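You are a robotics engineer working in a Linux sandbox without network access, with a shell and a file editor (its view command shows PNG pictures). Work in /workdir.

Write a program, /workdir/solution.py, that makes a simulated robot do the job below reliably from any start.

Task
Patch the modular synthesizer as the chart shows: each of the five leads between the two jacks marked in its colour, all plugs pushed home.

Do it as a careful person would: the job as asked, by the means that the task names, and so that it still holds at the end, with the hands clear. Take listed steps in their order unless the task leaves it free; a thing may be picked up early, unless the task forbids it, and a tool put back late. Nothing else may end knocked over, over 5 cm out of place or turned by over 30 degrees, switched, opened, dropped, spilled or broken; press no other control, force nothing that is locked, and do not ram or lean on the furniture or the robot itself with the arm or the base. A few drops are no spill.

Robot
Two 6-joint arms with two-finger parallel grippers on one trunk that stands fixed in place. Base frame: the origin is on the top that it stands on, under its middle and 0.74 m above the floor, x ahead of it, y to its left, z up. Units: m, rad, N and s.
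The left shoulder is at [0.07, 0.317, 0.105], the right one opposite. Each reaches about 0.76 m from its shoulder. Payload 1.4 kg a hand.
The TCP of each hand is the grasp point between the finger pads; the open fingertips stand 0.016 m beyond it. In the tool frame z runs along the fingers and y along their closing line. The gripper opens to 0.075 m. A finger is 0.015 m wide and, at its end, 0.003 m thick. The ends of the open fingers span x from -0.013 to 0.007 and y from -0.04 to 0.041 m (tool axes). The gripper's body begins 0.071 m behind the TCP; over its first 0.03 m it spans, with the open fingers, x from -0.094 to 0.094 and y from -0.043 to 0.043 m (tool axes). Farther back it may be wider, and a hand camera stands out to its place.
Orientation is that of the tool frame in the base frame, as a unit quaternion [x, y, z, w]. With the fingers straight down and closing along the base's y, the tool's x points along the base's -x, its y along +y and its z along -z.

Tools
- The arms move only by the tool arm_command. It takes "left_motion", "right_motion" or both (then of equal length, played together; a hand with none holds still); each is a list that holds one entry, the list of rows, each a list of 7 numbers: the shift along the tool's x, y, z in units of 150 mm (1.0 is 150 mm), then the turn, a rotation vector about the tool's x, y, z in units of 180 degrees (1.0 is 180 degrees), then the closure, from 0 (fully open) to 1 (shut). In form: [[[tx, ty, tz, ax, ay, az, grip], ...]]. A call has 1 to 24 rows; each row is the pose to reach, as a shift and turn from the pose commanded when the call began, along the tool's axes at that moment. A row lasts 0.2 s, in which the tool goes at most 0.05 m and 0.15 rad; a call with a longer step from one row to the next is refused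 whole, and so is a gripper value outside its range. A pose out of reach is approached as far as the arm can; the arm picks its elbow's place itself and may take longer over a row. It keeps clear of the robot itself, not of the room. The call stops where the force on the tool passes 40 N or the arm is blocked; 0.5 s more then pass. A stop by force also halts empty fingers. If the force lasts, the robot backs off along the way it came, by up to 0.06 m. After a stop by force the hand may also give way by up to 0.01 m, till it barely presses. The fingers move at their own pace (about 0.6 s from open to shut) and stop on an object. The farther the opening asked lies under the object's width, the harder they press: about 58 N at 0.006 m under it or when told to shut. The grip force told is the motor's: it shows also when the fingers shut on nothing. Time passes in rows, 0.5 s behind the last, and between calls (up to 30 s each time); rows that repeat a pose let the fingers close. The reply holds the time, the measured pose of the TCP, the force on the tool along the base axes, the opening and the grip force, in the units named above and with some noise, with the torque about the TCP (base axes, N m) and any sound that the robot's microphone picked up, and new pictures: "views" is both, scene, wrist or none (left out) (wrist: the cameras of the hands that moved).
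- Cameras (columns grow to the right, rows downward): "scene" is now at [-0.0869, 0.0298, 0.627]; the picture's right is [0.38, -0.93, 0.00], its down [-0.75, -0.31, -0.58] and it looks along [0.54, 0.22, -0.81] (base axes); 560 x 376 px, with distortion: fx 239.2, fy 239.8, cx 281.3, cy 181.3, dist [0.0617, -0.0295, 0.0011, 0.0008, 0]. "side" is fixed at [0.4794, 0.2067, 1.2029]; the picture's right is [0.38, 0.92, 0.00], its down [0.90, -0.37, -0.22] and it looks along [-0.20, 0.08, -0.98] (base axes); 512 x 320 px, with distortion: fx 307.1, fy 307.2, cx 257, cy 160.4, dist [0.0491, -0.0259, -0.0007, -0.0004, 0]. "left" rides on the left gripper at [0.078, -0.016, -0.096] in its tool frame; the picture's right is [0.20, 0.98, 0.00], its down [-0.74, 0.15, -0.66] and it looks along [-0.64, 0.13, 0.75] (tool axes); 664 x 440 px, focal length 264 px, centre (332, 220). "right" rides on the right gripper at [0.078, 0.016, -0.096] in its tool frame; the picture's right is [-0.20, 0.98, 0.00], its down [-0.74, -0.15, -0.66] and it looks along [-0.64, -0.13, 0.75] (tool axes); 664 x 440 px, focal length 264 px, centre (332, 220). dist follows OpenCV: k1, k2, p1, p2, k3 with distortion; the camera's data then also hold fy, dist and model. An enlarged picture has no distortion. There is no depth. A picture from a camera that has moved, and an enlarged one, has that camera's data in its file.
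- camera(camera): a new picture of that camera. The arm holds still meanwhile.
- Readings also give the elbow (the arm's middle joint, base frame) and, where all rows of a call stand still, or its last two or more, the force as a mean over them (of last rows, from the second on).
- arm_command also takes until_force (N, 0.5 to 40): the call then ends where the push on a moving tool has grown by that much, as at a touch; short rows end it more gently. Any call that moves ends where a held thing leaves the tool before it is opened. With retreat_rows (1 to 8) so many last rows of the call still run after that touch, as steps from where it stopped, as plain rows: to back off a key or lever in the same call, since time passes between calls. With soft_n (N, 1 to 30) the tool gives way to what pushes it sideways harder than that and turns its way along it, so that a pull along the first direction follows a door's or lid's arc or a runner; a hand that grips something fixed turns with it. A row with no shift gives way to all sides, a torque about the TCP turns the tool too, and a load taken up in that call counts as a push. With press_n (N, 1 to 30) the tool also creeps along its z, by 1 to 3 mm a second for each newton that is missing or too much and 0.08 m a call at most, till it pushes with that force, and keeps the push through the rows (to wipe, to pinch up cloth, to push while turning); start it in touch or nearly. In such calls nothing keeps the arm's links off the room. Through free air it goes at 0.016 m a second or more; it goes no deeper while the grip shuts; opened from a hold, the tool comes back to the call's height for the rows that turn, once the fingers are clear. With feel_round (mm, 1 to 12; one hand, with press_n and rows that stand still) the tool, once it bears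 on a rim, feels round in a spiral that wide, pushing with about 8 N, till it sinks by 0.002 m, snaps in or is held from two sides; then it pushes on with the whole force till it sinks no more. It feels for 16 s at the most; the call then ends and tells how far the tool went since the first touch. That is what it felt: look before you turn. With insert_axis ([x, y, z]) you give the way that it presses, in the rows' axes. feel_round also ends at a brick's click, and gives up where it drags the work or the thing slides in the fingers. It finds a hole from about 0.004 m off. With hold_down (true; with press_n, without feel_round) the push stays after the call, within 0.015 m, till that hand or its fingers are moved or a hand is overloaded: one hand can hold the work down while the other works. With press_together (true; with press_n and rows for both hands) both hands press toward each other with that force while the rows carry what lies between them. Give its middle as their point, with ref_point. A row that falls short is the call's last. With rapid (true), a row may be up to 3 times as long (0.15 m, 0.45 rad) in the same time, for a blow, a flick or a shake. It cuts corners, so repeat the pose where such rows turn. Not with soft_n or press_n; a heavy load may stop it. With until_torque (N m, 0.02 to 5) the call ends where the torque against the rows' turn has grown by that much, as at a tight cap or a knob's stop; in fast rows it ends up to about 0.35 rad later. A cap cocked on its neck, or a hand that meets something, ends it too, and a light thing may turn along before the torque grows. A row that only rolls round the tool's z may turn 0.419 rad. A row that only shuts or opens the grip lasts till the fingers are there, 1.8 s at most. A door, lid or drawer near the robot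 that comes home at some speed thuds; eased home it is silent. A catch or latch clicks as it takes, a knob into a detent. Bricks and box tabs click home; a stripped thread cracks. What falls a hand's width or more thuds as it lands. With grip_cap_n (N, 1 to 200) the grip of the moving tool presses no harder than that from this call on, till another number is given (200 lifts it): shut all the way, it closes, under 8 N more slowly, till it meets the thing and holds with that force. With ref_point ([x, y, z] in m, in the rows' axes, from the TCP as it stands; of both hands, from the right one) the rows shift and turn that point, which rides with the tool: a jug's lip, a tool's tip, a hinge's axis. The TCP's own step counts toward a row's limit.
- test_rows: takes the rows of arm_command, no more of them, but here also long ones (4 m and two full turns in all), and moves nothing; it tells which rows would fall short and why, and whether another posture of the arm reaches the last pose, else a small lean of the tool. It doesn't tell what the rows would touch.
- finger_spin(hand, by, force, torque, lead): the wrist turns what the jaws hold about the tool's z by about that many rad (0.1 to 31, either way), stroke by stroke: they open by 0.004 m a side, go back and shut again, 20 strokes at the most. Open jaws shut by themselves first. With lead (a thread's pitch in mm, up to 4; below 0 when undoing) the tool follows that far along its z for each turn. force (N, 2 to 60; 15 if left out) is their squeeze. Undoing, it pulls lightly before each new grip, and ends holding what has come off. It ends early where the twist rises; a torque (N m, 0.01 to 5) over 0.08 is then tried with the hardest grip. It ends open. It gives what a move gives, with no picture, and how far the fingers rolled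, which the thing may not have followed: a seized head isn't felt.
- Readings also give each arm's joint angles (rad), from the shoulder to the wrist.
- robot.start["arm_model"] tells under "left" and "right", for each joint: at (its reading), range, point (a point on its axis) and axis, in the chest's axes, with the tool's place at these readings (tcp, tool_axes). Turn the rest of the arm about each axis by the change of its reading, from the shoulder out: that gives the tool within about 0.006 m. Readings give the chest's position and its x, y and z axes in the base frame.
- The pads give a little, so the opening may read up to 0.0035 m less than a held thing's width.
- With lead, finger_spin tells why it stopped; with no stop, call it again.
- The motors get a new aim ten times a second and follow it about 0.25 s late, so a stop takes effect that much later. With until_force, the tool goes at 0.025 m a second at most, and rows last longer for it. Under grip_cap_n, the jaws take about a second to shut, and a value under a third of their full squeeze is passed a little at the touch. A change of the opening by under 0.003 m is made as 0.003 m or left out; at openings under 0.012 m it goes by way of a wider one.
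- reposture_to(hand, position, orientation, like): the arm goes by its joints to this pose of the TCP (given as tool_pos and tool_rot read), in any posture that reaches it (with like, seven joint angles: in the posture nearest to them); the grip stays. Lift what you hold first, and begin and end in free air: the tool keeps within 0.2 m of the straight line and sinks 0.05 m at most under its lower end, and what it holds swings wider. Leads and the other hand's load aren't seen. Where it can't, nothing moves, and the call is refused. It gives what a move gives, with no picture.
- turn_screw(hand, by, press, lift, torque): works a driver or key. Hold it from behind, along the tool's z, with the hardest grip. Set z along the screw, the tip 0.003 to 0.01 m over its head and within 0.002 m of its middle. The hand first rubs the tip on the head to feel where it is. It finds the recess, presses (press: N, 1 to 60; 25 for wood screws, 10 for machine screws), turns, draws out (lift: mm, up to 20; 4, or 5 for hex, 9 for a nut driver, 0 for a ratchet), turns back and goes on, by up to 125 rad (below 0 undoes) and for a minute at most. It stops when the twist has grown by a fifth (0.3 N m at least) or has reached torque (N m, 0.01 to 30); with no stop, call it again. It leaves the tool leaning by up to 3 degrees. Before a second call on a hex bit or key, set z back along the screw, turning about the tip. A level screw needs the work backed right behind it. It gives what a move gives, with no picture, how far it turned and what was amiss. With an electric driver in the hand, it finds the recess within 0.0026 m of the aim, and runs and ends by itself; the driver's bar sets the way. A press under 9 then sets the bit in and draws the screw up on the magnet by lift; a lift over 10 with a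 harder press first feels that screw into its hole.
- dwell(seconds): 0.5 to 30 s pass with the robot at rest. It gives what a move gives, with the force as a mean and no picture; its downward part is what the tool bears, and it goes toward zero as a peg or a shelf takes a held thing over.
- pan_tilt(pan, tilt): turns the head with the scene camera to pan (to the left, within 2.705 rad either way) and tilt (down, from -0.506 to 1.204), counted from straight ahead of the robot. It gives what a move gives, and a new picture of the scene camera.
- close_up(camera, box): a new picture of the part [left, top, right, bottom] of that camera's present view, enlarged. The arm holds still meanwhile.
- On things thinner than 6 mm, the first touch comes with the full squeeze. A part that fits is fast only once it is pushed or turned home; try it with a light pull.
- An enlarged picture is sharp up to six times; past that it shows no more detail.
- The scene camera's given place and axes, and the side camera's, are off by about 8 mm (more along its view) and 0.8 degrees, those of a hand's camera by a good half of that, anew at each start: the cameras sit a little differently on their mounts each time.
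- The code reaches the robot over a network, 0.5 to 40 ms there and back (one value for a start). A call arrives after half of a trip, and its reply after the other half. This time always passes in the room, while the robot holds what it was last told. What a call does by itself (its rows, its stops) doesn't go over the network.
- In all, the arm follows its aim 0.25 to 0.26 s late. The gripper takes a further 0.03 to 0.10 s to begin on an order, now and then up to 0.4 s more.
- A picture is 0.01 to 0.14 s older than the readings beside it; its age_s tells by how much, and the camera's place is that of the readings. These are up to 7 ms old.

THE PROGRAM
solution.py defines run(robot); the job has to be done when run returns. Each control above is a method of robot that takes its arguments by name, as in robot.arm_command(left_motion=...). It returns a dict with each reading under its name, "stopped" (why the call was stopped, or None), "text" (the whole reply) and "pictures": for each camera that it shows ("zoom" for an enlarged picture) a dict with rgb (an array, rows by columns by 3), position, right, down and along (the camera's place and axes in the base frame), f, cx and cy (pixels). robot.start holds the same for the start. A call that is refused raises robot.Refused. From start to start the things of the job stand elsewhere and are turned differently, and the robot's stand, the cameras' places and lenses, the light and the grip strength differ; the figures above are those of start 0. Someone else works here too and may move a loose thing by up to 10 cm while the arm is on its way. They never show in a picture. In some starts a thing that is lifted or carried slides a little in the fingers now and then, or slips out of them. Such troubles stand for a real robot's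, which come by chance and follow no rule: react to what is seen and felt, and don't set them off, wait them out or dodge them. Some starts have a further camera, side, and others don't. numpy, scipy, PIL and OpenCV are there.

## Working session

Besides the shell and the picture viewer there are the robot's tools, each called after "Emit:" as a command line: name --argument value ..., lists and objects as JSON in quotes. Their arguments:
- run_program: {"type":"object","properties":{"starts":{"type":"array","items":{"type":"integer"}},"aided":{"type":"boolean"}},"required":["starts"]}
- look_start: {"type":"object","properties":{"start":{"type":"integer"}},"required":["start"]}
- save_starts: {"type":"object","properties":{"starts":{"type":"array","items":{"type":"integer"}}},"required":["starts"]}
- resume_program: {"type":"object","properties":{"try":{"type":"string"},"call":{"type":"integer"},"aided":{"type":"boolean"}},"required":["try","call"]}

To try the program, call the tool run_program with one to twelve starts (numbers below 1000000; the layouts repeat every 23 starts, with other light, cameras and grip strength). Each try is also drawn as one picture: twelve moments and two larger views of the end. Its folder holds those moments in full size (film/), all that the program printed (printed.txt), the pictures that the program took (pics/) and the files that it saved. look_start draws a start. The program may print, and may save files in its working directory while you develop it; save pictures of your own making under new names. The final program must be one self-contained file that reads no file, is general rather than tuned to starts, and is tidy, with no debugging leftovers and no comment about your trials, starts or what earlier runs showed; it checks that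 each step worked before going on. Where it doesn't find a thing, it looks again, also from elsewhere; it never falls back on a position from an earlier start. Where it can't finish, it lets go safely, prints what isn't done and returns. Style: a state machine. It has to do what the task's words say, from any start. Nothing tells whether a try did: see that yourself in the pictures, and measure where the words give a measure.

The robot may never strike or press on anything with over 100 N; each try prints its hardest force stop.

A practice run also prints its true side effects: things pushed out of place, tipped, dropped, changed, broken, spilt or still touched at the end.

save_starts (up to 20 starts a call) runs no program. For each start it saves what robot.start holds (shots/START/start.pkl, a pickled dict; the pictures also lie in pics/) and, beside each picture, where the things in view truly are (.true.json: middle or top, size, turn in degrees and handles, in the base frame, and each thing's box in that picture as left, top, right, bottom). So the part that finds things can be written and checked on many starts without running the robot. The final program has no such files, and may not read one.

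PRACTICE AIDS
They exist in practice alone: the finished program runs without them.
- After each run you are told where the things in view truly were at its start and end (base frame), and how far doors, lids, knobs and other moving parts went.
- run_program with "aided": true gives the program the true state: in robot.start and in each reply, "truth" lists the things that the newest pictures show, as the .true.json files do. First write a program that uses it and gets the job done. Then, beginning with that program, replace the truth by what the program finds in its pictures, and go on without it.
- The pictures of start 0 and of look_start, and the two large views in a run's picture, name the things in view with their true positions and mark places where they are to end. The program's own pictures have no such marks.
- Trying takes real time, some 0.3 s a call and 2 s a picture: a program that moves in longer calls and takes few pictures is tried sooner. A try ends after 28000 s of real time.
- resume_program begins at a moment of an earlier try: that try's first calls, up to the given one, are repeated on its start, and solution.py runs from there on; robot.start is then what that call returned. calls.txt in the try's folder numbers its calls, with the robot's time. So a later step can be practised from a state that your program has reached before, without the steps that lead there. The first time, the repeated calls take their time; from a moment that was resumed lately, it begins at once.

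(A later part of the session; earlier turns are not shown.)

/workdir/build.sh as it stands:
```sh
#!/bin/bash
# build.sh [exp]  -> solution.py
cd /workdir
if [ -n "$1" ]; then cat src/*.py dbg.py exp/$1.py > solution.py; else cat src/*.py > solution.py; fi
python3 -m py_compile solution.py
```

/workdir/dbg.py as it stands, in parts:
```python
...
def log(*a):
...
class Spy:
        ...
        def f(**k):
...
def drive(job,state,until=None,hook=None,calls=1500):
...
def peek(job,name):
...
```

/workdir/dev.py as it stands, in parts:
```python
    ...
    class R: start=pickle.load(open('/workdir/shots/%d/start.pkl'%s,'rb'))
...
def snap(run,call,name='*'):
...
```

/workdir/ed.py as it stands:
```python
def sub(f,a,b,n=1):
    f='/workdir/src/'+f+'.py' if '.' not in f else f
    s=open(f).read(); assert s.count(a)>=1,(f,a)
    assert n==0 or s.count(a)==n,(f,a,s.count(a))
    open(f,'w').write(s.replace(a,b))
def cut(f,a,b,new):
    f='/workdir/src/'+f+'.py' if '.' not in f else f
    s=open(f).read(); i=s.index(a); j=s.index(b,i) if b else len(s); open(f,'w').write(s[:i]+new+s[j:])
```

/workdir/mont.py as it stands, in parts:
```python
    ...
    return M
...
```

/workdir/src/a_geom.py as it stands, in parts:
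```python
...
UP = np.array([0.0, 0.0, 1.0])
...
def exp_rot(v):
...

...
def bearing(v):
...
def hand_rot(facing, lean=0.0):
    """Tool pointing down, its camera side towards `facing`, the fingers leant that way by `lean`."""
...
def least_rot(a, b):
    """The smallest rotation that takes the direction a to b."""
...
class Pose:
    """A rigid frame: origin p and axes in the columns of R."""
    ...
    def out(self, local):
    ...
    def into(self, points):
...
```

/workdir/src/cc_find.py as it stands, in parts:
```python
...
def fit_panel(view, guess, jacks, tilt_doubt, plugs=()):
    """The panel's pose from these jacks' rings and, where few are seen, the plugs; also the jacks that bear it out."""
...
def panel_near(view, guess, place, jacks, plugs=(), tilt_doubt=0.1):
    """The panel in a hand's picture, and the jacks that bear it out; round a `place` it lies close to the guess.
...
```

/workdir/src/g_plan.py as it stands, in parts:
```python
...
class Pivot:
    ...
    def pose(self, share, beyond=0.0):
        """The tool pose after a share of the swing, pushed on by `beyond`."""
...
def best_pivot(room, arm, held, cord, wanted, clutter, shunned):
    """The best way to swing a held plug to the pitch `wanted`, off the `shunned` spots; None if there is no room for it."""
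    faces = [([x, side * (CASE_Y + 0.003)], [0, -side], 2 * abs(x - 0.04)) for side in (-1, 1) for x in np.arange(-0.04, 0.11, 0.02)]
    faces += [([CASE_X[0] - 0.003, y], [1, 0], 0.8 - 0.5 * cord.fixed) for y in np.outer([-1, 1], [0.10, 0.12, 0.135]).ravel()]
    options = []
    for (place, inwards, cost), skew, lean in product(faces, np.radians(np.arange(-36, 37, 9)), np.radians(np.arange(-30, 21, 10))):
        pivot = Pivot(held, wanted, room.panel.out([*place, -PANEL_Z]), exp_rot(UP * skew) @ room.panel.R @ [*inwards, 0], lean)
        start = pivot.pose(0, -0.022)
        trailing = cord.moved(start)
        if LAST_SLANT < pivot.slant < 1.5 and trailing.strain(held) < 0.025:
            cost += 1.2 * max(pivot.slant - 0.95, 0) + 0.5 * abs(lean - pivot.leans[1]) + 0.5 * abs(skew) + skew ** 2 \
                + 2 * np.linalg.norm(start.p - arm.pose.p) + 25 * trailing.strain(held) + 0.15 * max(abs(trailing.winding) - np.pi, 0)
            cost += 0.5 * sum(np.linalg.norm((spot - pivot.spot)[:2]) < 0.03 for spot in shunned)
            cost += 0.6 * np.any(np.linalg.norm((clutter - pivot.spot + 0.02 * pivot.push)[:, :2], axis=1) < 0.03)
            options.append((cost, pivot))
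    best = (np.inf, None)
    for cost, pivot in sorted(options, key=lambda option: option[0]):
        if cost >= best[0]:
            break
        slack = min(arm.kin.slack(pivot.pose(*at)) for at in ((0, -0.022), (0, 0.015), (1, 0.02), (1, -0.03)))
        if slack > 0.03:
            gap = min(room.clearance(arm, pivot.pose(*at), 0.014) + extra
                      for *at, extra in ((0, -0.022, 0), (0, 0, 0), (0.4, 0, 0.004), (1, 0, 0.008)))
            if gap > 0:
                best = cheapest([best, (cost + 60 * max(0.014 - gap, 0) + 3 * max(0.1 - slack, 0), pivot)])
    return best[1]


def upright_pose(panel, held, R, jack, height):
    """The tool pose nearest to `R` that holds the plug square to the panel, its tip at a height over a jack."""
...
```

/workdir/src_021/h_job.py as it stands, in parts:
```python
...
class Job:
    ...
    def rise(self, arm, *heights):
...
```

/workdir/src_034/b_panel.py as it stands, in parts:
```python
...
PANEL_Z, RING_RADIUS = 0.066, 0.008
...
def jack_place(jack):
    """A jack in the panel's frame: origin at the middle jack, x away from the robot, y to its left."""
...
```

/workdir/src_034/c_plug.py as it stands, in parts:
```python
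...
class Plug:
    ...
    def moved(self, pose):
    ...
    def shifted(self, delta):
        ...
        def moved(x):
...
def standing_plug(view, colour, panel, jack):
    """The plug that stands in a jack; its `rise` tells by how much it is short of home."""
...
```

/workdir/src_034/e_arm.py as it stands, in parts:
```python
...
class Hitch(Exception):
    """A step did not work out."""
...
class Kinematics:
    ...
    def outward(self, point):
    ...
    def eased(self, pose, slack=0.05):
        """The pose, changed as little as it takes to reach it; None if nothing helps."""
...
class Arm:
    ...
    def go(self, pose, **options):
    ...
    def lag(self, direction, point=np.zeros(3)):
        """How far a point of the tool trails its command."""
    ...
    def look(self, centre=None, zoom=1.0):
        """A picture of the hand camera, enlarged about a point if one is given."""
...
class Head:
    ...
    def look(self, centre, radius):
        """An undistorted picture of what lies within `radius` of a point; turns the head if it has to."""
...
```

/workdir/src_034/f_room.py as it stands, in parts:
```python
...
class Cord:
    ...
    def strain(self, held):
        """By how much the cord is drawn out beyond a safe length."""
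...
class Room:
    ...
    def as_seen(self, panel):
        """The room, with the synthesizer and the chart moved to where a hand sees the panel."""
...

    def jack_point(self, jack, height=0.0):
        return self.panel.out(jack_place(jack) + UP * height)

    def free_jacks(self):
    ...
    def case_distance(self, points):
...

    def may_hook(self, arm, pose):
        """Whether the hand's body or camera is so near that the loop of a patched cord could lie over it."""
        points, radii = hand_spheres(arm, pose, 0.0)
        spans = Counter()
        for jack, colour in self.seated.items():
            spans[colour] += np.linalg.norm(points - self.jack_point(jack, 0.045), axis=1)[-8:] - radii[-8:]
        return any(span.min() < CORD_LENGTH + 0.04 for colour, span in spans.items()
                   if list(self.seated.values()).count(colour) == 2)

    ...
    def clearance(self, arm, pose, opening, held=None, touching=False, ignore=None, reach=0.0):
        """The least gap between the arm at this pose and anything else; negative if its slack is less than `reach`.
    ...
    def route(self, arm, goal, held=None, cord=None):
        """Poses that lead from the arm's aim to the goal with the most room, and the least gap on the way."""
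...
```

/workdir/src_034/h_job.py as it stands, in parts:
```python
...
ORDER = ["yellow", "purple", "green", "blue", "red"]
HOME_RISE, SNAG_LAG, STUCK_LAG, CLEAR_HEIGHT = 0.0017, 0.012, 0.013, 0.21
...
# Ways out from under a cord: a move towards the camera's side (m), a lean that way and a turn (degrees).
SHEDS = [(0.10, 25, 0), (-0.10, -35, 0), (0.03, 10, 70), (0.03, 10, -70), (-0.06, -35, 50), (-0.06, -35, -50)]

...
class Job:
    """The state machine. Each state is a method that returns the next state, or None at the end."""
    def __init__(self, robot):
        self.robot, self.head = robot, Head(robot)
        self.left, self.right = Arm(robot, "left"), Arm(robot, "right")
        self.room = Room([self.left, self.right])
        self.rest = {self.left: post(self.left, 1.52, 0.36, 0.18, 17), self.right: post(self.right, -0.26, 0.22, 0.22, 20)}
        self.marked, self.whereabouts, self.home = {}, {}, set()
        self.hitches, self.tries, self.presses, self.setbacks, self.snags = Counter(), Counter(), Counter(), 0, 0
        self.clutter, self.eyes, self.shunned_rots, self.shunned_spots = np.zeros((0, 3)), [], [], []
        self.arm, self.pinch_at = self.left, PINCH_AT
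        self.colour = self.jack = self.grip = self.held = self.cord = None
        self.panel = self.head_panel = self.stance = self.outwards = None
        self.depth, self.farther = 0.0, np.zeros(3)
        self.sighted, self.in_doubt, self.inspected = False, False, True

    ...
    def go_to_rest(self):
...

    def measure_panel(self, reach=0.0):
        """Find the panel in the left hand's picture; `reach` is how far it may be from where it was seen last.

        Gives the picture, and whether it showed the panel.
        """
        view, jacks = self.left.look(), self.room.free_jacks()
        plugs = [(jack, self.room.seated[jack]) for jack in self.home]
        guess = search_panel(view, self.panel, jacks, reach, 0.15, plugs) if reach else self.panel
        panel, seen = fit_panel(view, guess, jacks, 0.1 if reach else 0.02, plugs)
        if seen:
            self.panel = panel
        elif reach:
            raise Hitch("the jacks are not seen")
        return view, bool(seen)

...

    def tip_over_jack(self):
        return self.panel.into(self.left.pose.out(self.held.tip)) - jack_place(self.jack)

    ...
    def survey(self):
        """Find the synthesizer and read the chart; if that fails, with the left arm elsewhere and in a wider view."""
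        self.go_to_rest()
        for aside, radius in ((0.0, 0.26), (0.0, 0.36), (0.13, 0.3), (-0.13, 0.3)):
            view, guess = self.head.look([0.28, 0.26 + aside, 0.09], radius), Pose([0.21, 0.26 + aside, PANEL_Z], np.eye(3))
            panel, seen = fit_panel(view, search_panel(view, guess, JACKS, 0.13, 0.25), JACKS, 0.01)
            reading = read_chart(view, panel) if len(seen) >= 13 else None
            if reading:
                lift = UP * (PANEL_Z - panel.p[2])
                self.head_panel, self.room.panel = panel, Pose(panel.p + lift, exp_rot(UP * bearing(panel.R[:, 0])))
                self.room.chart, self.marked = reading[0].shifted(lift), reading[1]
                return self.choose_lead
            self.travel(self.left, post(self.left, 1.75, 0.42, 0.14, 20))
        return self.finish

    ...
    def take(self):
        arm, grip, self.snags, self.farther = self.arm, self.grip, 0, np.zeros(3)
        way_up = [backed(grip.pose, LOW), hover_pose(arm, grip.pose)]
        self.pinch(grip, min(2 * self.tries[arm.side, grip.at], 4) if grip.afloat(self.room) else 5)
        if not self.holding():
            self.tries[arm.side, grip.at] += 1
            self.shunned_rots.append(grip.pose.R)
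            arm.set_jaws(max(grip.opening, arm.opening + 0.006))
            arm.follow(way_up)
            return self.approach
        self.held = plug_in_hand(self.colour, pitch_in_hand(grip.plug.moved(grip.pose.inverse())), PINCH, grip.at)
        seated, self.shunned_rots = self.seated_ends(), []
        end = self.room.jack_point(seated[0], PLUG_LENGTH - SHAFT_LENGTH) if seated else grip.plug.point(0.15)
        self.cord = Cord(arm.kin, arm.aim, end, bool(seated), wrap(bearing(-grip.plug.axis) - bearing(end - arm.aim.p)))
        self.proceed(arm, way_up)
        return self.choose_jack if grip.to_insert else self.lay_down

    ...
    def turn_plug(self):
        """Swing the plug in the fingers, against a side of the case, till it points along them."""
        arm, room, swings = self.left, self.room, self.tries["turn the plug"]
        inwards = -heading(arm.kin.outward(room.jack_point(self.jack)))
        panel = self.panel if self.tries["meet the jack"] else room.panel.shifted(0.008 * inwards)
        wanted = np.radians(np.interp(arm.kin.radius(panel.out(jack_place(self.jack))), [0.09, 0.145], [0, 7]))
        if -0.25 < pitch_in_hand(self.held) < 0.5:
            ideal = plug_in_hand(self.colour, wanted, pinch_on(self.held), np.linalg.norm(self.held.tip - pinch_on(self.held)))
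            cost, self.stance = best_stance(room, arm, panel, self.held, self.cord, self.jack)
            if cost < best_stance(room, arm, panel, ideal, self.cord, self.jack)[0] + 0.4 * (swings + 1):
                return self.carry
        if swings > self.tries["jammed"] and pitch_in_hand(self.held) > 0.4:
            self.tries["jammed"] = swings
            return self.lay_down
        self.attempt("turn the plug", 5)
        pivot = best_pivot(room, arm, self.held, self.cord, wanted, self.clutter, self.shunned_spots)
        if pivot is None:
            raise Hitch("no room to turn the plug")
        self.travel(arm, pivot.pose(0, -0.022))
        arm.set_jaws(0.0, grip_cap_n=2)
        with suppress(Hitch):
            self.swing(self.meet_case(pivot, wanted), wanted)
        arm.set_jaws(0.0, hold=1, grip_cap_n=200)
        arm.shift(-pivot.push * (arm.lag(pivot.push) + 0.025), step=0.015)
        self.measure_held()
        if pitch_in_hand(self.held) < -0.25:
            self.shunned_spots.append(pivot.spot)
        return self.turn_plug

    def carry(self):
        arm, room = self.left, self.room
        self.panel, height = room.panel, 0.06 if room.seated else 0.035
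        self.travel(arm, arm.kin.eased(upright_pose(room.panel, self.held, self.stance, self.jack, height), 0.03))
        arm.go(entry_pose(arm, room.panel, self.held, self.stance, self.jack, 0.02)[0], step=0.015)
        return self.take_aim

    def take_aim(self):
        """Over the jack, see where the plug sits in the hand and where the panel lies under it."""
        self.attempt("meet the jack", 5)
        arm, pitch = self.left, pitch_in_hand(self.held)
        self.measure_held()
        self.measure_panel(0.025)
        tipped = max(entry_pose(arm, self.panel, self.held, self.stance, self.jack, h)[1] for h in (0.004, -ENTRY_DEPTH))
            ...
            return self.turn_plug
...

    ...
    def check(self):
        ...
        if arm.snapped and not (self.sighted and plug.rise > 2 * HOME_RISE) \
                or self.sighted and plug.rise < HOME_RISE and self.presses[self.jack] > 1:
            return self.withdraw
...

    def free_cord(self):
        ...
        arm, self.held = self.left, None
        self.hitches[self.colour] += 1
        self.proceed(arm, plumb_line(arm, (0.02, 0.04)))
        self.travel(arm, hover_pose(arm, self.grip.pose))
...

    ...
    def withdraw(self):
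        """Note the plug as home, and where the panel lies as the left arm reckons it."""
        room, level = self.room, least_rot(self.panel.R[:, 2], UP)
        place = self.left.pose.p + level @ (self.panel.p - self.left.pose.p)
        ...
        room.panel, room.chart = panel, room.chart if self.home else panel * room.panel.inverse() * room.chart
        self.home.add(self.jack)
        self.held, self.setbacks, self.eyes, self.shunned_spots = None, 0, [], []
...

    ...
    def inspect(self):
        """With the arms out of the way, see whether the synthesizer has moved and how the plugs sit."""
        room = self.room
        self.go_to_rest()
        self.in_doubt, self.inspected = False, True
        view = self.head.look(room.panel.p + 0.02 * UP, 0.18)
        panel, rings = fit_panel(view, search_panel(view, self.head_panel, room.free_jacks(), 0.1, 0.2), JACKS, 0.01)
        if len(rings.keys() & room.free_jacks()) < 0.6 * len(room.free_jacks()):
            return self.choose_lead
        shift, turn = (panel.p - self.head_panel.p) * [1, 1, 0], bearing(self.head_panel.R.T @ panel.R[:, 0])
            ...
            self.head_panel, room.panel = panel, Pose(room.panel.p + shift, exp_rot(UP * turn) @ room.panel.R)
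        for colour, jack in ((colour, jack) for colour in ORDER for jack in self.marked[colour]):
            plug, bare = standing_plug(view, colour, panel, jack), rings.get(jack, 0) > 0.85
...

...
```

View /workdir/v/a.png

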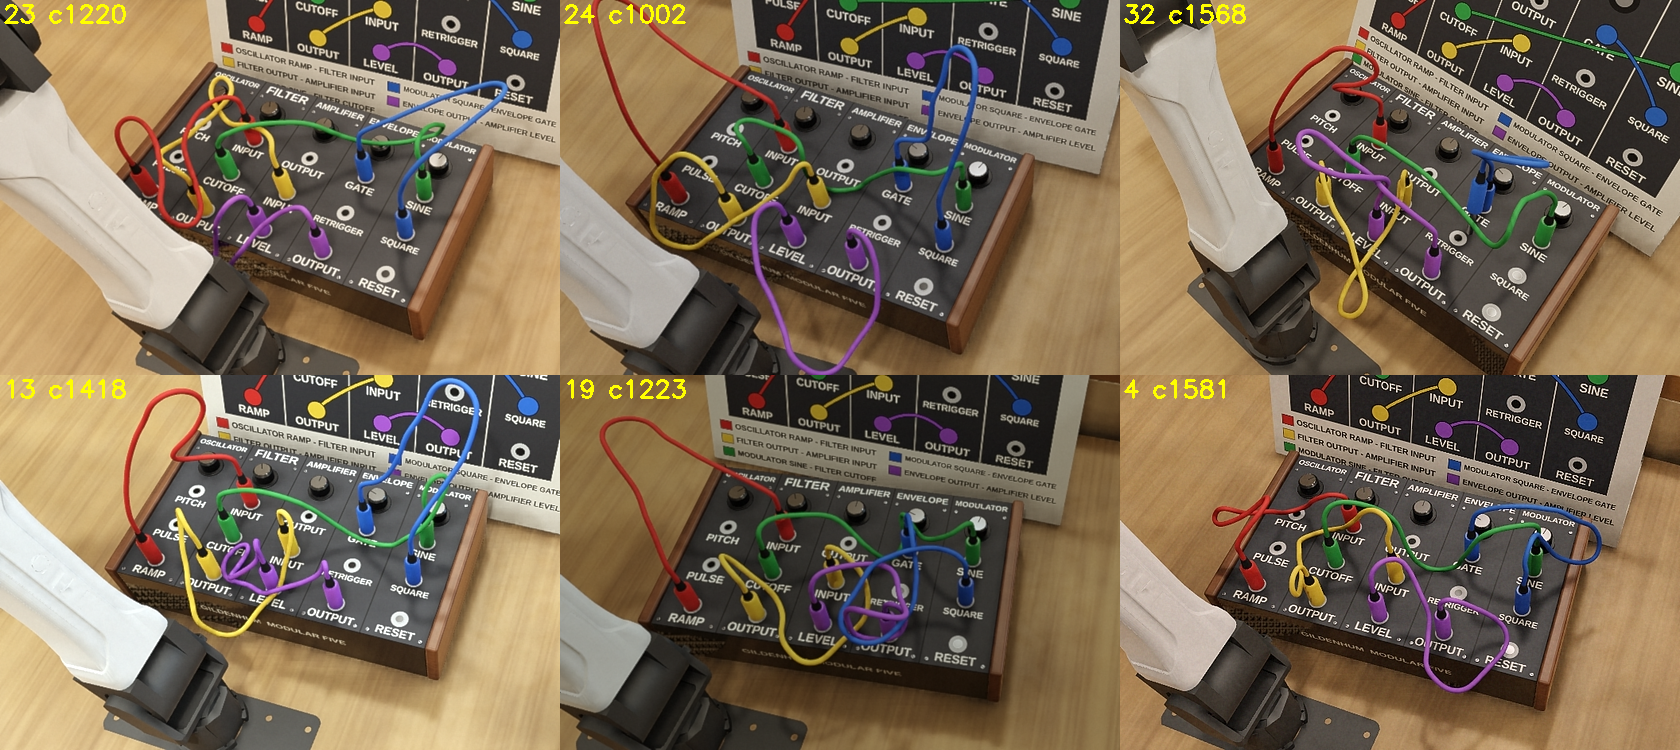

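View /workdir/v/b.png

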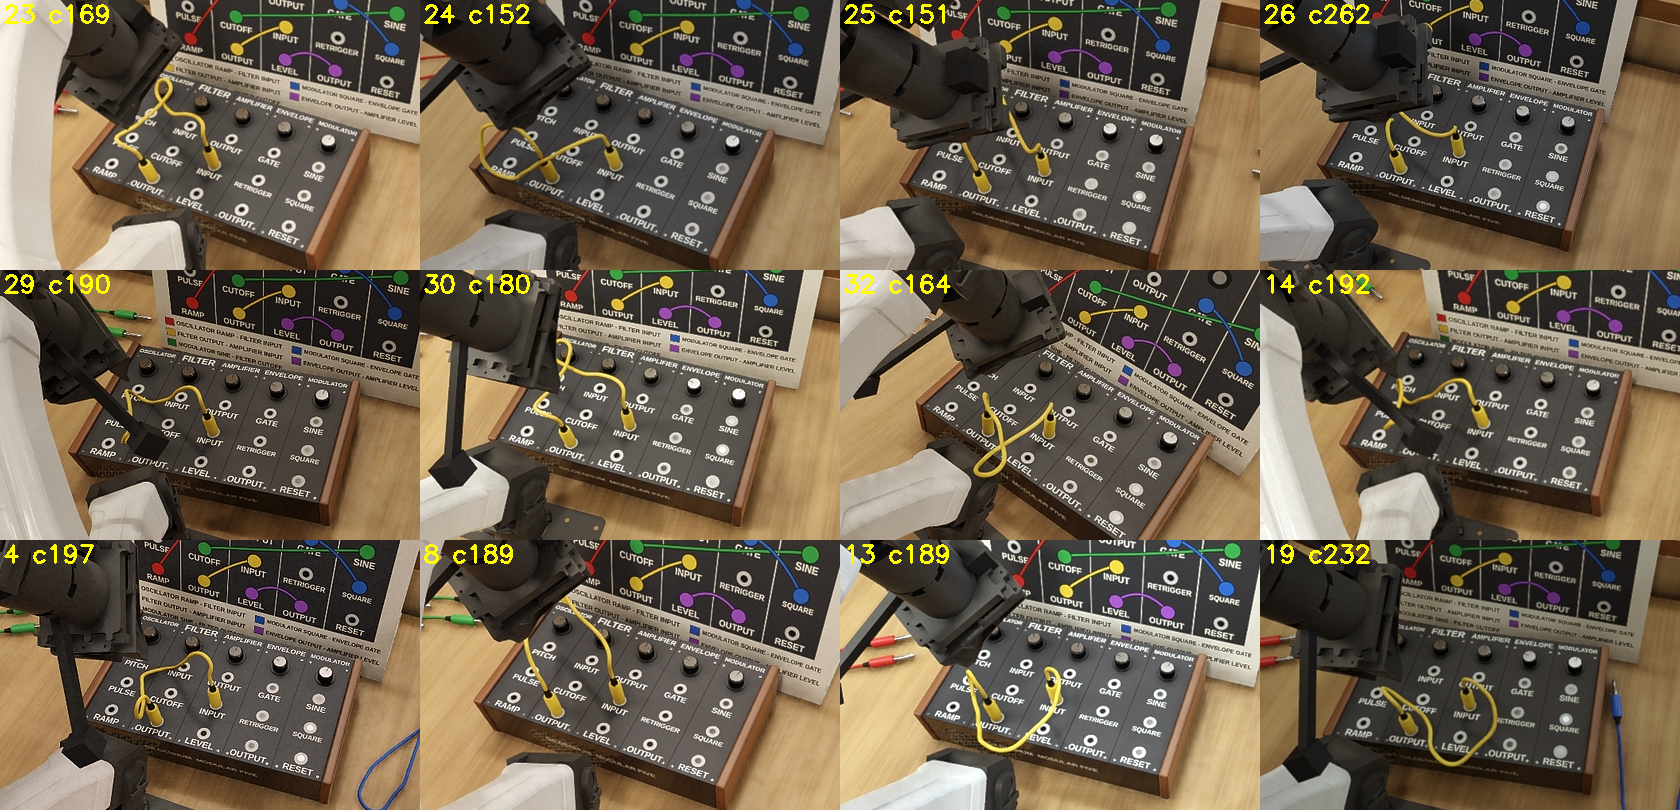

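```bash
cd /workdir && cat > t44.py <<'EOF'
exec(open('dev.py').read())
import re
for col in sys.argv[1].split(','):
  print(col)
  for d in sys.argv[2:]:
    run=d.split('/')[-1]
    L=open(d+'/log.txt').read().split('\n== ')
    ws=[k for k,b in enumerate(L) if b.startswith('withdraw '+col)]
    if len(ws)<2: continue
    k=[k for k,b in enumerate(L[:ws[1]]) if b.startswith('carry '+col)][-1]; b=L[k]; j=snap(run,int(b.split()[3]),'carry')
    P=j.room.panel
    pts=[(np.array([float(x) for x in m[0].split()]),int(m[1])) for m in re.findall(r'l T t\S+ p \[(.*?)\] z .*? f(-?\d+)',b)]
    print('  ',run[9:],j.jack,'w0 %d'%np.degrees(j.cord.winding),(P.into(j.left.pose.p)*100).round(0),'f%d'%np.degrees(bearing(j.left.pose.R[:,0])),' '.join('%s f%d'%((P.into(p)*100).round(0).astype(int),f) for p,f in pts[::max(1,len(pts)//5)]))
EOF
python3 t44.py yellow,purple runs/034_start{23,24,25,26,29,30,32} runs/033_start{14,4,8,13,19,10}
```

```text
yellow
   23 (1, 2) w0 141 [  5. -19.   2.] f-123 [  6 -20   9] f-120 [  5 -13  14] f-134 [ 2 -4 14] f-158 [-2  3 14] f175 [-4  6 12] f159
   24 (1, 2) w0 145 [  6. -20.   3.] f-122 [  7 -20  11] f-119 [  6 -16  15] f-130 [ 4 -9 15] f-150 [ 2 -4 15] f-170 [-1  1 15] f168 [-3  5 15] f146 [-4  6 13] f141
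   25 (1, 2) w0 129 [-11. -14.   2.] f177 [ -9 -12   5] f171 [-7 -7  7] f156 [-5 -2  9] f139 [-5  2 11] f122 [-4  6 12] f104 [-4  6 12] f105
   26 (1, 2) w0 142 [-10. -12.   2.] f179 [-10 -12   6] f179 [-10 -11  10] f173 [-7 -6 11] f157 [-6 -1 11] f140 [-5  3 11] f123 [-4  6 12] f105
   29 (1, 2) w0 130 [-10. -14.   2.] f-177 [-10 -15   8] f-174 [ -8 -12  14] f-165 [-4 -8 14] f-155 [-3 -3 14] f-144 [-3  2 14] f-134 [-4  5 14] f-124 [-5  6 11] f-126
   30 (1, 2) w0 147 [-11. -10.   2.] f-178 [-11 -11   8] f-176 [-11 -10  14] f-174 [-9 -7 15] f-174 [-7 -5 15] f-173 [-5 -2 15] f-173 [-5  1 15] f-173 [-4  4 15] f-173 [-5  6 14] f-173 [-4  6 11] f-175
   32 (1, 2) w0 128 [  8. -20.   3.] f-113 [  9 -20  11] f-110 [  7 -15  15] f-125 [ 4 -9 16] f-148 [ 1 -3 16] f-173 [-1  2 15] f160 [-4  6 14] f134 [-4  5 13] f136
   14 (1, 2) w0 131 [ -9. -13.   2.] f178 [ -9 -14   8] f-179 [ -7 -12  14] f-170 [-4 -8 14] f-160 [-2 -3 14] f-149 [-2  2 14] f-138 [-4  5 15] f-128
   4 (1, 2) w0 -64 [-9. -9.  1.] f-12 [ -9 -11   7] f-10 [ -7 -10  20] f3 [-1 -4 19] f74 [ 3  1 20] f155 [ 1  5 21] f-155 [-4  6 12] f-157
   8 (1, 2) w0 145 [  3. -19.   2.] f-120 [  4 -19   9] f-116 [  3 -17  14] f-120 [  2 -13  14] f-137 [ 1 -8 14] f-155 [-1 -3 14] f-173 [-2  1 14] f168 [-3  4 14] f149 [-4  6 13] f138 [-4  6 12] f139
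   13 (1, 2) w0 141 [  5. -19.   2.] f-122 [  5 -19  11] f-118 [  4 -15  15] f-131 [ 2 -8 15] f-153 [ 0 -3 15] f-176 [-2  2 15] f160 [-4  6 14] f136 [-4  6 12] f138
   19 (1, 2) w0 124 [-11. -12.   2.] f167 [-11 -13   8] f168 [-11 -12  14] f169 [-8 -9 15] f173 [-5 -6 16] f177 [-4 -3 16] f-178 [-3  1 15] f-174 [-3  4 15] f-170 [-4  6 14] f-168 [-4  6 12] f-169
   10 (1, 2) w0 139 [-10. -14.   1.] f-175 [-10 -14   8] f-173 [ -7 -11  15] f-169 [-4 -4 15] f-164 [-4  1 15] f-159 [-5  6 15] f-157
purple
   23 (2, 2) w0 120 [  9. -19.   2.] f-114 [ 10 -20   5] f-113 [  9 -17  20] f-110 [ 6 -8 22] f-114 [ 0 -2 21] f-119 [-4  1 18] f-127 [-4  1 14] f-131
   24 (2, 2) w0 136 [  9. -20.   2.] f-113 [  9 -20  11] f-110 [ 6 -8 17] f-115 [ 3 -4 17] f-118 [-1 -1 16] f-120 [-4  1 14] f-122
   25 (2, 2) w0 152 [-10. -12.   2.] f177 [-10 -13   4] f178 [-10 -14  11] f-177 [-9 -8 20] f160 [-7 -3 19] f107 [-5 -1 20] f76 [-4 -1 15] f72
   26 (2, 2) w0 151 [-10. -12.   2.] f179 [-10 -12   3] f179 [-10  -9   6] f161 [-9 -6  8] f133 [-7 -3 10] f107 [-5 -1 12] f79
   29 (2, 2) w0 136 [-10. -14.   2.] f-177 [ -9 -14   4] f-176 [ -9 -16  13] f-171 [ -3 -13  20] f-168 [ 4 -2 21] f-167 [-4  0 16] f-167
   30 (2, 2) w0 144 [-11. -11.   2.] f172 [-11 -11   3] f172 [-10 -10   5] f163 [-9 -7  7] f145 [-8 -5  8] f128 [-7 -3  9] f110 [-5 -1 10] f92 [-4  0 11] f74
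   32 (2, 2) w0 162 [-10. -10.   2.] f-168 [ -9 -11   4] f-166 [ -9 -12  13] f-161 [-6 -7 17] f-157 [-5 -5 15] f-160 [-4 -2 13] f-161
   14 (2, 2) w0 126 [  7. -19.   2.] f-118 [  8 -19   5] f-117 [  6 -17  21] f-117 [ 1 -6 22] f-137 [-4  0 18] f-159 [-4  0 14] f-162
   4 (2, 2) w0 145 [-11. -14.   2.] f-173 [-11 -14   4] f-173 [-11 -14  12] f-170 [-9 -8 14] f154 [-8 -4 14] f126 [-6 -2 14] f97 [-4  0 13] f80
   8 (2, 2) w0 137 [ -9. -14.   2.] f-174 [ -9 -15   4] f-173 [ -8 -16   9] f-170 [ -9 -16  13] f-166 [ -8 -11  19] f-177 [-6 -5 19] f137 [-4 -1 18] f109 [-3 -1 14] f112
   13 (2, 2) w0 145 [-10. -13.   2.] f175 [-10 -14   4] f175 [ -9 -15   8] f177 [ -9 -14  16] f-176 [-8 -9 20] f161 [-5 -3 20] f121 [-4 -1 18] f105 [-4 -1 12] f109
   19 (2, 2) w0 140 [-12.  -9.   2.] f176 [-12  -9   3] f176 [-11  -8   5] f167 [-10  -6   6] f149 [-9 -4  8] f131 [-8 -3  9] f114 [-7 -2 10] f95 [-5 -1 11] f77
   10 (2, 2) w0 146 [ -9. -13.   2.] f-175 [ -9 -14   4] f-174 [ -9 -15  11] f-171 [-7 -6 20] f147 [-6 -2 20] f103 [-4 -1 18] f86 [-4 -1 12] f90
```

```bash
cd /workdir && python3 - <<'EOF'
exec(open('ed.py').read())
# A: registration
cut('h_job','    def measure_panel(self','    def tip_over_jack','''    def measure_panel(self, afresh=False):
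        """Find the panel in the left hand's picture, `afresh` if the hand has come from elsewhere since it was seen last.

        Gives the picture, and whether it showed the panel.
        """
        view, jacks = self.left.look(), self.room.free_jacks()
        plugs = [(jack, self.room.seated[jack]) for jack in self.home]
        if afresh:
            panel, seen = panel_near(view, self.panel, self.left.pose.p, jacks, plugs)
        else:
            panel, seen = fit_panel(view, self.panel, jacks, 0.02, plugs)
        if seen:
            self.panel = panel
        elif afresh:
            raise Hitch("the jacks are not seen")
        return view, bool(seen)

    def room_near(self, arm, place):
        """The room as a hand sees it, if the case is near a place and in its sight."""
        room = self.room
        if room.case_distance(place) > 0.06:
            return room
        panel, seen = panel_near(arm.look(), room.panel, place, room.free_jacks(), tilt_doubt=0.04)
        return room.as_seen(panel) if len(seen) > 3 and np.linalg.norm(panel.into(place) - room.panel.into(place)) < 0.028 else room

''')
sub('h_job','self.measure_panel(0.025)','self.measure_panel(afresh=True)',0)
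sub('h_job','''                lift = UP * (PANEL_Z - panel.p[2])
                self.head_panel, self.room.panel = panel, Pose(panel.p + lift, exp_rot(UP * bearing(panel.R[:, 0])))
                self.room.chart, self.marked = reading[0].shifted(lift), reading[1]
''','''                sight = panel.p - view.pose.p
                self.head_panel, self.room.panel = panel, Pose(panel.p, exp_rot(UP * bearing(panel.R[:, 0])))
                self.room.chart, self.marked = reading
                self.room.shift(sight * (PANEL_Z - panel.p[2]) / sight[2])
''')
sub('f_room','''    def jack_point(self''','''    def shift(self, delta):
        self.panel, self.chart = self.panel.shifted(delta), self.chart.shifted(delta)

    def jack_point(self''')
cut('h_job','''        room, level = self.room, least_rot(self.panel.R[:, 2], UP)''','''        self.home.add(self.jack)''','''        room = self.room
        shift = (self.panel.out(jack_place(self.jack) + 0.1 * UP) - room.jack_point(self.jack)) * [1, 1, 0]
        if self.home and (np.linalg.norm(shift) > 0.02 or abs(bearing(room.panel.R.T @ self.panel.R[:, 0])) > 0.14):
            self.in_doubt = True
        else:
            room.shift(shift * 1.5 / (1 + len(room.seated)))
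''')
sub('h_job','"""Note the plug as home, and where the panel lies as the left arm reckons it."""','"""Note the plug as home, and where the panel lies as the left arm reckons it; if that is far off, it may have moved."""')
# B: snags
sub('h_job','SHEDS = [(0.10, 25, 0), (-0.10, -35, 0),','SHEDS = [(-0.10, -35, 0), (0.10, 25, 0),')
sub('h_job','''        arm.shift(-pivot.push * (arm.lag(pivot.push) + 0.025), step=0.015)
''','''        self.spot, retreats = pivot.spot, [arm.aim.shifted(-pivot.push * (arm.lag(pivot.push) + back)) for back in (0.07, 0.05, 0.025)]
        arm.go(next((pose for pose in retreats[:-1] if room.overhang(arm, pivot.pose(1)) and room.clearance(arm, pose, 0.014) > 0.01
                     and self.cord.moved(pose).strain(self.held) < 0.005), retreats[-1]), step=0.015)
''')
sub('h_job','''        self.hitches[self.colour] += 1
        return self.recover''','''        if isinstance(trouble, Snag) and self.spot is not None:
            self.shunned_spots += [self.spot, self.spot]
        self.hitches[self.colour] += 1
        return self.recover''')
sub('h_job','self.colour = self.jack = self.grip = self.held = self.cord = None','self.colour = self.jack = self.grip = self.held = self.cord = self.spot = None')
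sub('h_job','arm, grip, self.snags, self.farther = self.arm, self.grip, 0, np.zeros(3)','arm, grip, self.snags, self.farther, self.spot = self.arm, self.grip, 0, np.zeros(3), None')
sub('f_room','''    def may_hook(self''','''    def overhang(self, arm, pose):
        """How nearly the hand's camera is straight over seated plugs, where their cords rise."""
        offsets = [(self.jack_point(jack) - pose.out(arm.mount.p))[:2] for jack in self.seated]
        return sum(max(1 - np.linalg.norm(offset) / 0.07, 0) for offset in offsets)

    def may_hook(self''')
sub('g_plan','''            cost += 0.5 * sum(np.linalg.norm((spot - pivot.spot)[:2]) < 0.03 for spot in shunned)
''','''            cost += 0.5 * sum(np.linalg.norm((spot - pivot.spot)[:2]) < 0.03 for spot in shunned) \\
                + 1.2 * room.overhang(arm, pivot.pose(1))
''')
# C: inspection
cut('h_job','''        for colour, jack in ((colour, jack) for colour in ORDER''','''        return self.choose_lead

    def finish''','''        plugs = {jack: standing_plug(view, colour, panel, jack) for colour in ORDER for jack in self.marked[colour]}
        usual = np.median([plug.rise for plug in plugs.values() if plug.score > 0.6] + [0.0008] * 2)
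        for jack, plug in plugs.items():
            bare = rings.get(jack, 0) > 0.85
            if bare and plug.score < 0.4:
                room.seated.pop(jack, None)
                self.home.discard(jack)
            elif plug.score > 0.6 and not bare:
                room.seated[jack] = plug.colour
                if jack in self.home and plug.rise > usual + 0.0012 * (1 + self.doubts[jack]):
                    self.doubts[jack] += 1
                    self.home.discard(jack)
''')
sub('h_job','''        self.hitches, self.tries, self.presses, self.setbacks, self.snags = Counter(), Counter(), Counter(), 0, 0
''','''        self.hitches, self.tries, self.presses, self.doubts = Counter(), Counter(), Counter(), Counter()
        self.setbacks = self.snags = 0
''')
sub('h_job','''or self.sighted and plug.rise < HOME_RISE and self.presses[self.jack] > 1:''','''or self.sighted and plug.rise < HOME_RISE and self.presses[self.jack] > 1 and self.tries["press the plug home"]:''')
# D: loops
sub('h_job','''    def carry(self):
        arm, room = self.left, self.room
        self.panel, height = room.panel, 0.06 if room.seated else 0.035
''','''    def carry(self):
        """Bring the plug over its jack; where the loop could fall against the arm's foot, with the cord turned away from it."""
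        arm, room = self.left, self.room
        self.panel, height = room.panel, 0.06 if room.seated else 0.035
        if self.cord.fixed and not self.tries["meet the jack"] and sum(jack_place(jack)[0] for jack in self.marked[self.colour]) < 0:
            side = np.sign(room.panel.into(arm.pose.p)[1] - jack_place(self.jack)[1])
            for jack, facing in (((2 - 2 * side, 2), 75), (self.jack, 105)):
                R = hand_rot(arm.kin.outward(room.jack_point(jack)) - side * np.radians(facing))
                self.travel(arm, arm.kin.eased(upright_pose(room.panel, self.held, R, jack, height), 0.03))
''')
EOF
grep -n "def standing_plug" -A22 src/c_plug.py; cat > t45.py <<'EOF'
exec(open('dev.py').read())
import re
for col in sys.argv[1].split(','):
  for d in sys.argv[2:]:
    run=d.split('/')[-1]
    L=open(d+'/log.txt').read().split('\n== ')
    ws=[k for k,b in enumerate(L) if b.startswith('withdraw '+col)]
    if len(ws)<2: continue
    k=[k for k,b in enumerate(L[:ws[1]]) if b.startswith('carry '+col)][-1]; b=L[k]; j=snap(run,int(b.split()[3]),'carry')
    P=j.room.panel; print(run,col)
    def travel(arm,goal):
        path,gap=j.room.route(arm,goal,j.held,j.cord)
        for p in path: j.cord=j.cord.moved(p)
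        print('   gap %.3f'%gap,'n%d'%len(path),' '.join('%s f%d t%d'%((P.into(p.out(j.held.tip))*100).round(0).astype(int),np.degrees(bearing(p.R[:,0])),np.degrees(np.arccos(-p.R[2,2]))) for p in path[::-max(1,len(path)//3)][::-1]),'w%d'%np.degrees(j.cord.winding))
        arm.aim=arm.pose=goal
    j.travel=travel; j.left.go=lambda *a,**k:None
    j.carry()
EOF
python3 t45.py yellow,purple runs/034_start{23,32,25} runs/033_start{14,19}
```

```text
261:def standing_plug(view, colour, panel, jack):
262-    """The plug that stands in a jack; its `rise` tells by how much it is short of home."""
263-    def prior(plug):
264-        return np.r_[(panel.into(plug.middle) - jack_place(jack))[:2] / 0.0003, (plug.axis @ panel.R)[:2] / 0.02]
265-
266-    middles = [panel.out(jack_place(jack) + UP * (BARREL_MIDDLE - depth)) for depth in (SHAFT_LENGTH, 0.021, 0.012)]
267-    plug = max((fit_plug(view, Plug(colour, middle, -panel.R[:, 2]), prior, reaches=(0.004, 0.002, 0.0015))
268-                for middle in middles), key=lambda fit: fit.score)
269-    plug.rise = panel.into(plug.middle)[2] - BARREL_MIDDLE + SHAFT_LENGTH
270-    return plug
271-
272-
273-def caught_cords(view, panel, jack):
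274-    """Cords that run out from under a standing plug's barrel, the clearest first.
275-
276-    Each is given by its place a little way out, its direction, and the side on which it passes the shaft (panel's frame).
277-    """
278-    foot, eye, runs = jack_place(jack), panel.into(view.pose.p), []
279-    for angle, turn, slope in product(np.radians(np.arange(0, 360, 10)), np.radians([-120, -90, -65, 65, 90, 120]), (0, 0.25, 0.5)):
280-        runs.append((foot + 0.0055 * heading(angle) + 0.002 * UP, unit(heading(angle + turn) + slope * UP), heading(angle)))
281-    starts, ways, sides = np.transpose(runs, (1, 0, 2))
282-    points = starts[:, None] + np.linspace(0.003, 0.024, 15)[:, None] * ways[:, None]
283-    flank = 0.0042 * unit(np.cross(ways[:, None], eye - points))
034_start23 yellow
   gap 0.011 n20 [  6 -18   2] f-121 t18 [ -1 -16   6] f175 t15 [ -3 -12   6] f100 t14 [ -4 -14   6] f25 t18 w-42
   gap 0.056 n32 [ -3 -15  11] f25 t30 [ 2 -8 17] f61 t42 [ 1  2 17] f107 t42 [-4  7  6] f141 t12 w198
   gap 0.056 n2 [-4  7  6] f151 t10 [-4  7  6] f160 t9 w217
034_start32 yellow
   gap 0.019 n20 [ 10 -19   0] f-112 t14 [  0 -16   4] f-178 t11 [ -3 -12   6] f102 t10 [ -4 -14   6] f23 t12 w-53
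   gap 0.055 n24 [  1 -10  15] f50 t37 [ 3  0 15] f91 t43 [-1  6  6] f123 t26 w168
   gap 0.056 n2 [-1  6  6] f130 t24 [-2  6  6] f136 t22 w182
034_start25 yellow
   gap 0.009 n15 [ -9 -10   0] f121 t11 [ -6 -10   3] f66 t6 [ -4 -13   6] f10 t5 w-60
   gap 0.047 n19 [ -4 -14   8] f10 t10 [-1 -9 16] f30 t31 [ 0  1 16] f67 t41 [-3  5  6] f86 t20 w138
   gap 0.053 n2 [-3  5  6] f95 t19 [-3  5  6] f105 t17 w158
033_start14 yellow
   gap 0.007 n20 [ -8 -14   0] f178 t15 [ -8 -12   4] f146 t14 [ -6 -10   5] f81 t11 [ -4 -13   6] f18 t11 w-54
   gap 0.060 n28 [ -4 -14   8] f18 t17 [ 1 -9 16] f48 t38 [ 2  2 17] f93 t43 [-2  6  7] f124 t24 w177
   gap 0.056 n7 [-3  7  6] f139 t23 [-4  7  6] f169 t22 [-4  7  6] f-159 t20 [-3  7  6] f-128 t19 w282
033_start19 yellow
   gap 0.011 n19 [-10 -13  -2] f167 t14 [-10 -11   4] f144 t12 [-6 -9  5] f77 t8 [ -4 -13   6] f10 t5 w-58
   gap 0.041 n18 [ -2 -12  16] f23 t30 [-1 -1 16] f57 t43 [-3  4  6] f75 t26 w123
   gap 0.048 n10 [-3  4  6] f86 t26 [-3  6  6] f120 t24 [-3  6  6] f155 t22 [-2  5  6] f-169 t20 w248
034_start23 purple
   gap 0.017 n21 [  5 -19   9] f-149 t19 [ -2 -14   7] f115 t19 [ -4 -14   6] f24 t20 w-58
   gap 0.021 n23 [ -3 -16  13] f24 t36 [  1 -10  16] f54 t45 [ 1 -3 16] f91 t46 [-2  0  6] f113 t26 w-150
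   gap 0.023 n10 [-2  0  6] f124 t25 [-3  0  6] f158 t23 [-3  0  6] f-166 t21 [-3  1  6] f-132 t19 w-37
034_start32 purple
   gap 0.009 n26 [ -8 -13   1] f-165 t19 [ -8 -13  15] f-177 t42 [ -5 -11  14] f74 t36 [ -4 -14   6] f23 t11 w-65
   gap 0.026 n17 [ -3 -15  12] f22 t25 [ -1 -10  16] f48 t37 [ 0 -4 16] f78 t44 [-2 -1  6] f90 t24 w-180
   gap 0.024 n8 [-3  0  6] f117 t23 [-3  0  6] f143 t21 [-3  0  6] f171 t20 [-3  0  6] f-162 t19 w-70
034_start25 purple
   gap 0.015 n29 [ -9 -14   1] f-179 t22 [ -9 -13  14] f165 t34 [ -5 -11  13] f59 t27 [ -4 -13   6] f9 t9 w-68
   gap 0.032 n18 [ -1 -12  15] f25 t28 [ 0 -5 15] f57 t35 [-3 -1  6] f61 t17 w-203
   gap 0.032 n1 [-4 -1  6] f74 t15 w-189
033_start14 purple
   gap 0.014 n28 [  9 -18  -1] f-117 t14 [  3 -18  14] f-161 t27 [ -2 -14  14] f76 t32 [ -4 -14   6] f18 t11 w-62
   gap 0.026 n18 [ -1 -13  16] f31 t37 [ 0 -5 16] f70 t43 [-2 -1  7] f89 t27 w-174
   gap 0.022 n8 [-3 -1  6] f115 t25 [-3  0  6] f142 t24 [-3  0  6] f169 t22 [-2  0  6] f-163 t21 w-65
033_start19 purple
   gap 0.016 n30 [-10 -12  14] f176 t34 [ -5 -10  14] f59 t28 [ -4 -13   6] f10 t6 w-91
   gap 0.035 n10 [ -4 -14   8] f9 t11 [ -4 -15  15] f9 t26 [-3 -8 10] f32 t21 [-4 -1  6] f56 t16 w-235
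   gap 0.035 n2 [-4 -1  6] f62 t15 [-4 -1  6] f68 t14 w-222
```

```bash
cd /workdir && cat > exp/two.py <<'EOF'
def run(robot):
    job=Job(Spy(robot)); drive(job,job.survey,hook=peek,until=lambda j,n: sum(j.hitches.values())>=6 or j.setbacks>6 or len(j.home)>=4 and n=='lift_clear',calls=800)
    job.go_to_rest(); peek(job,'lift_clear')
EOF
./build.sh two
```

```text
(no output)
```

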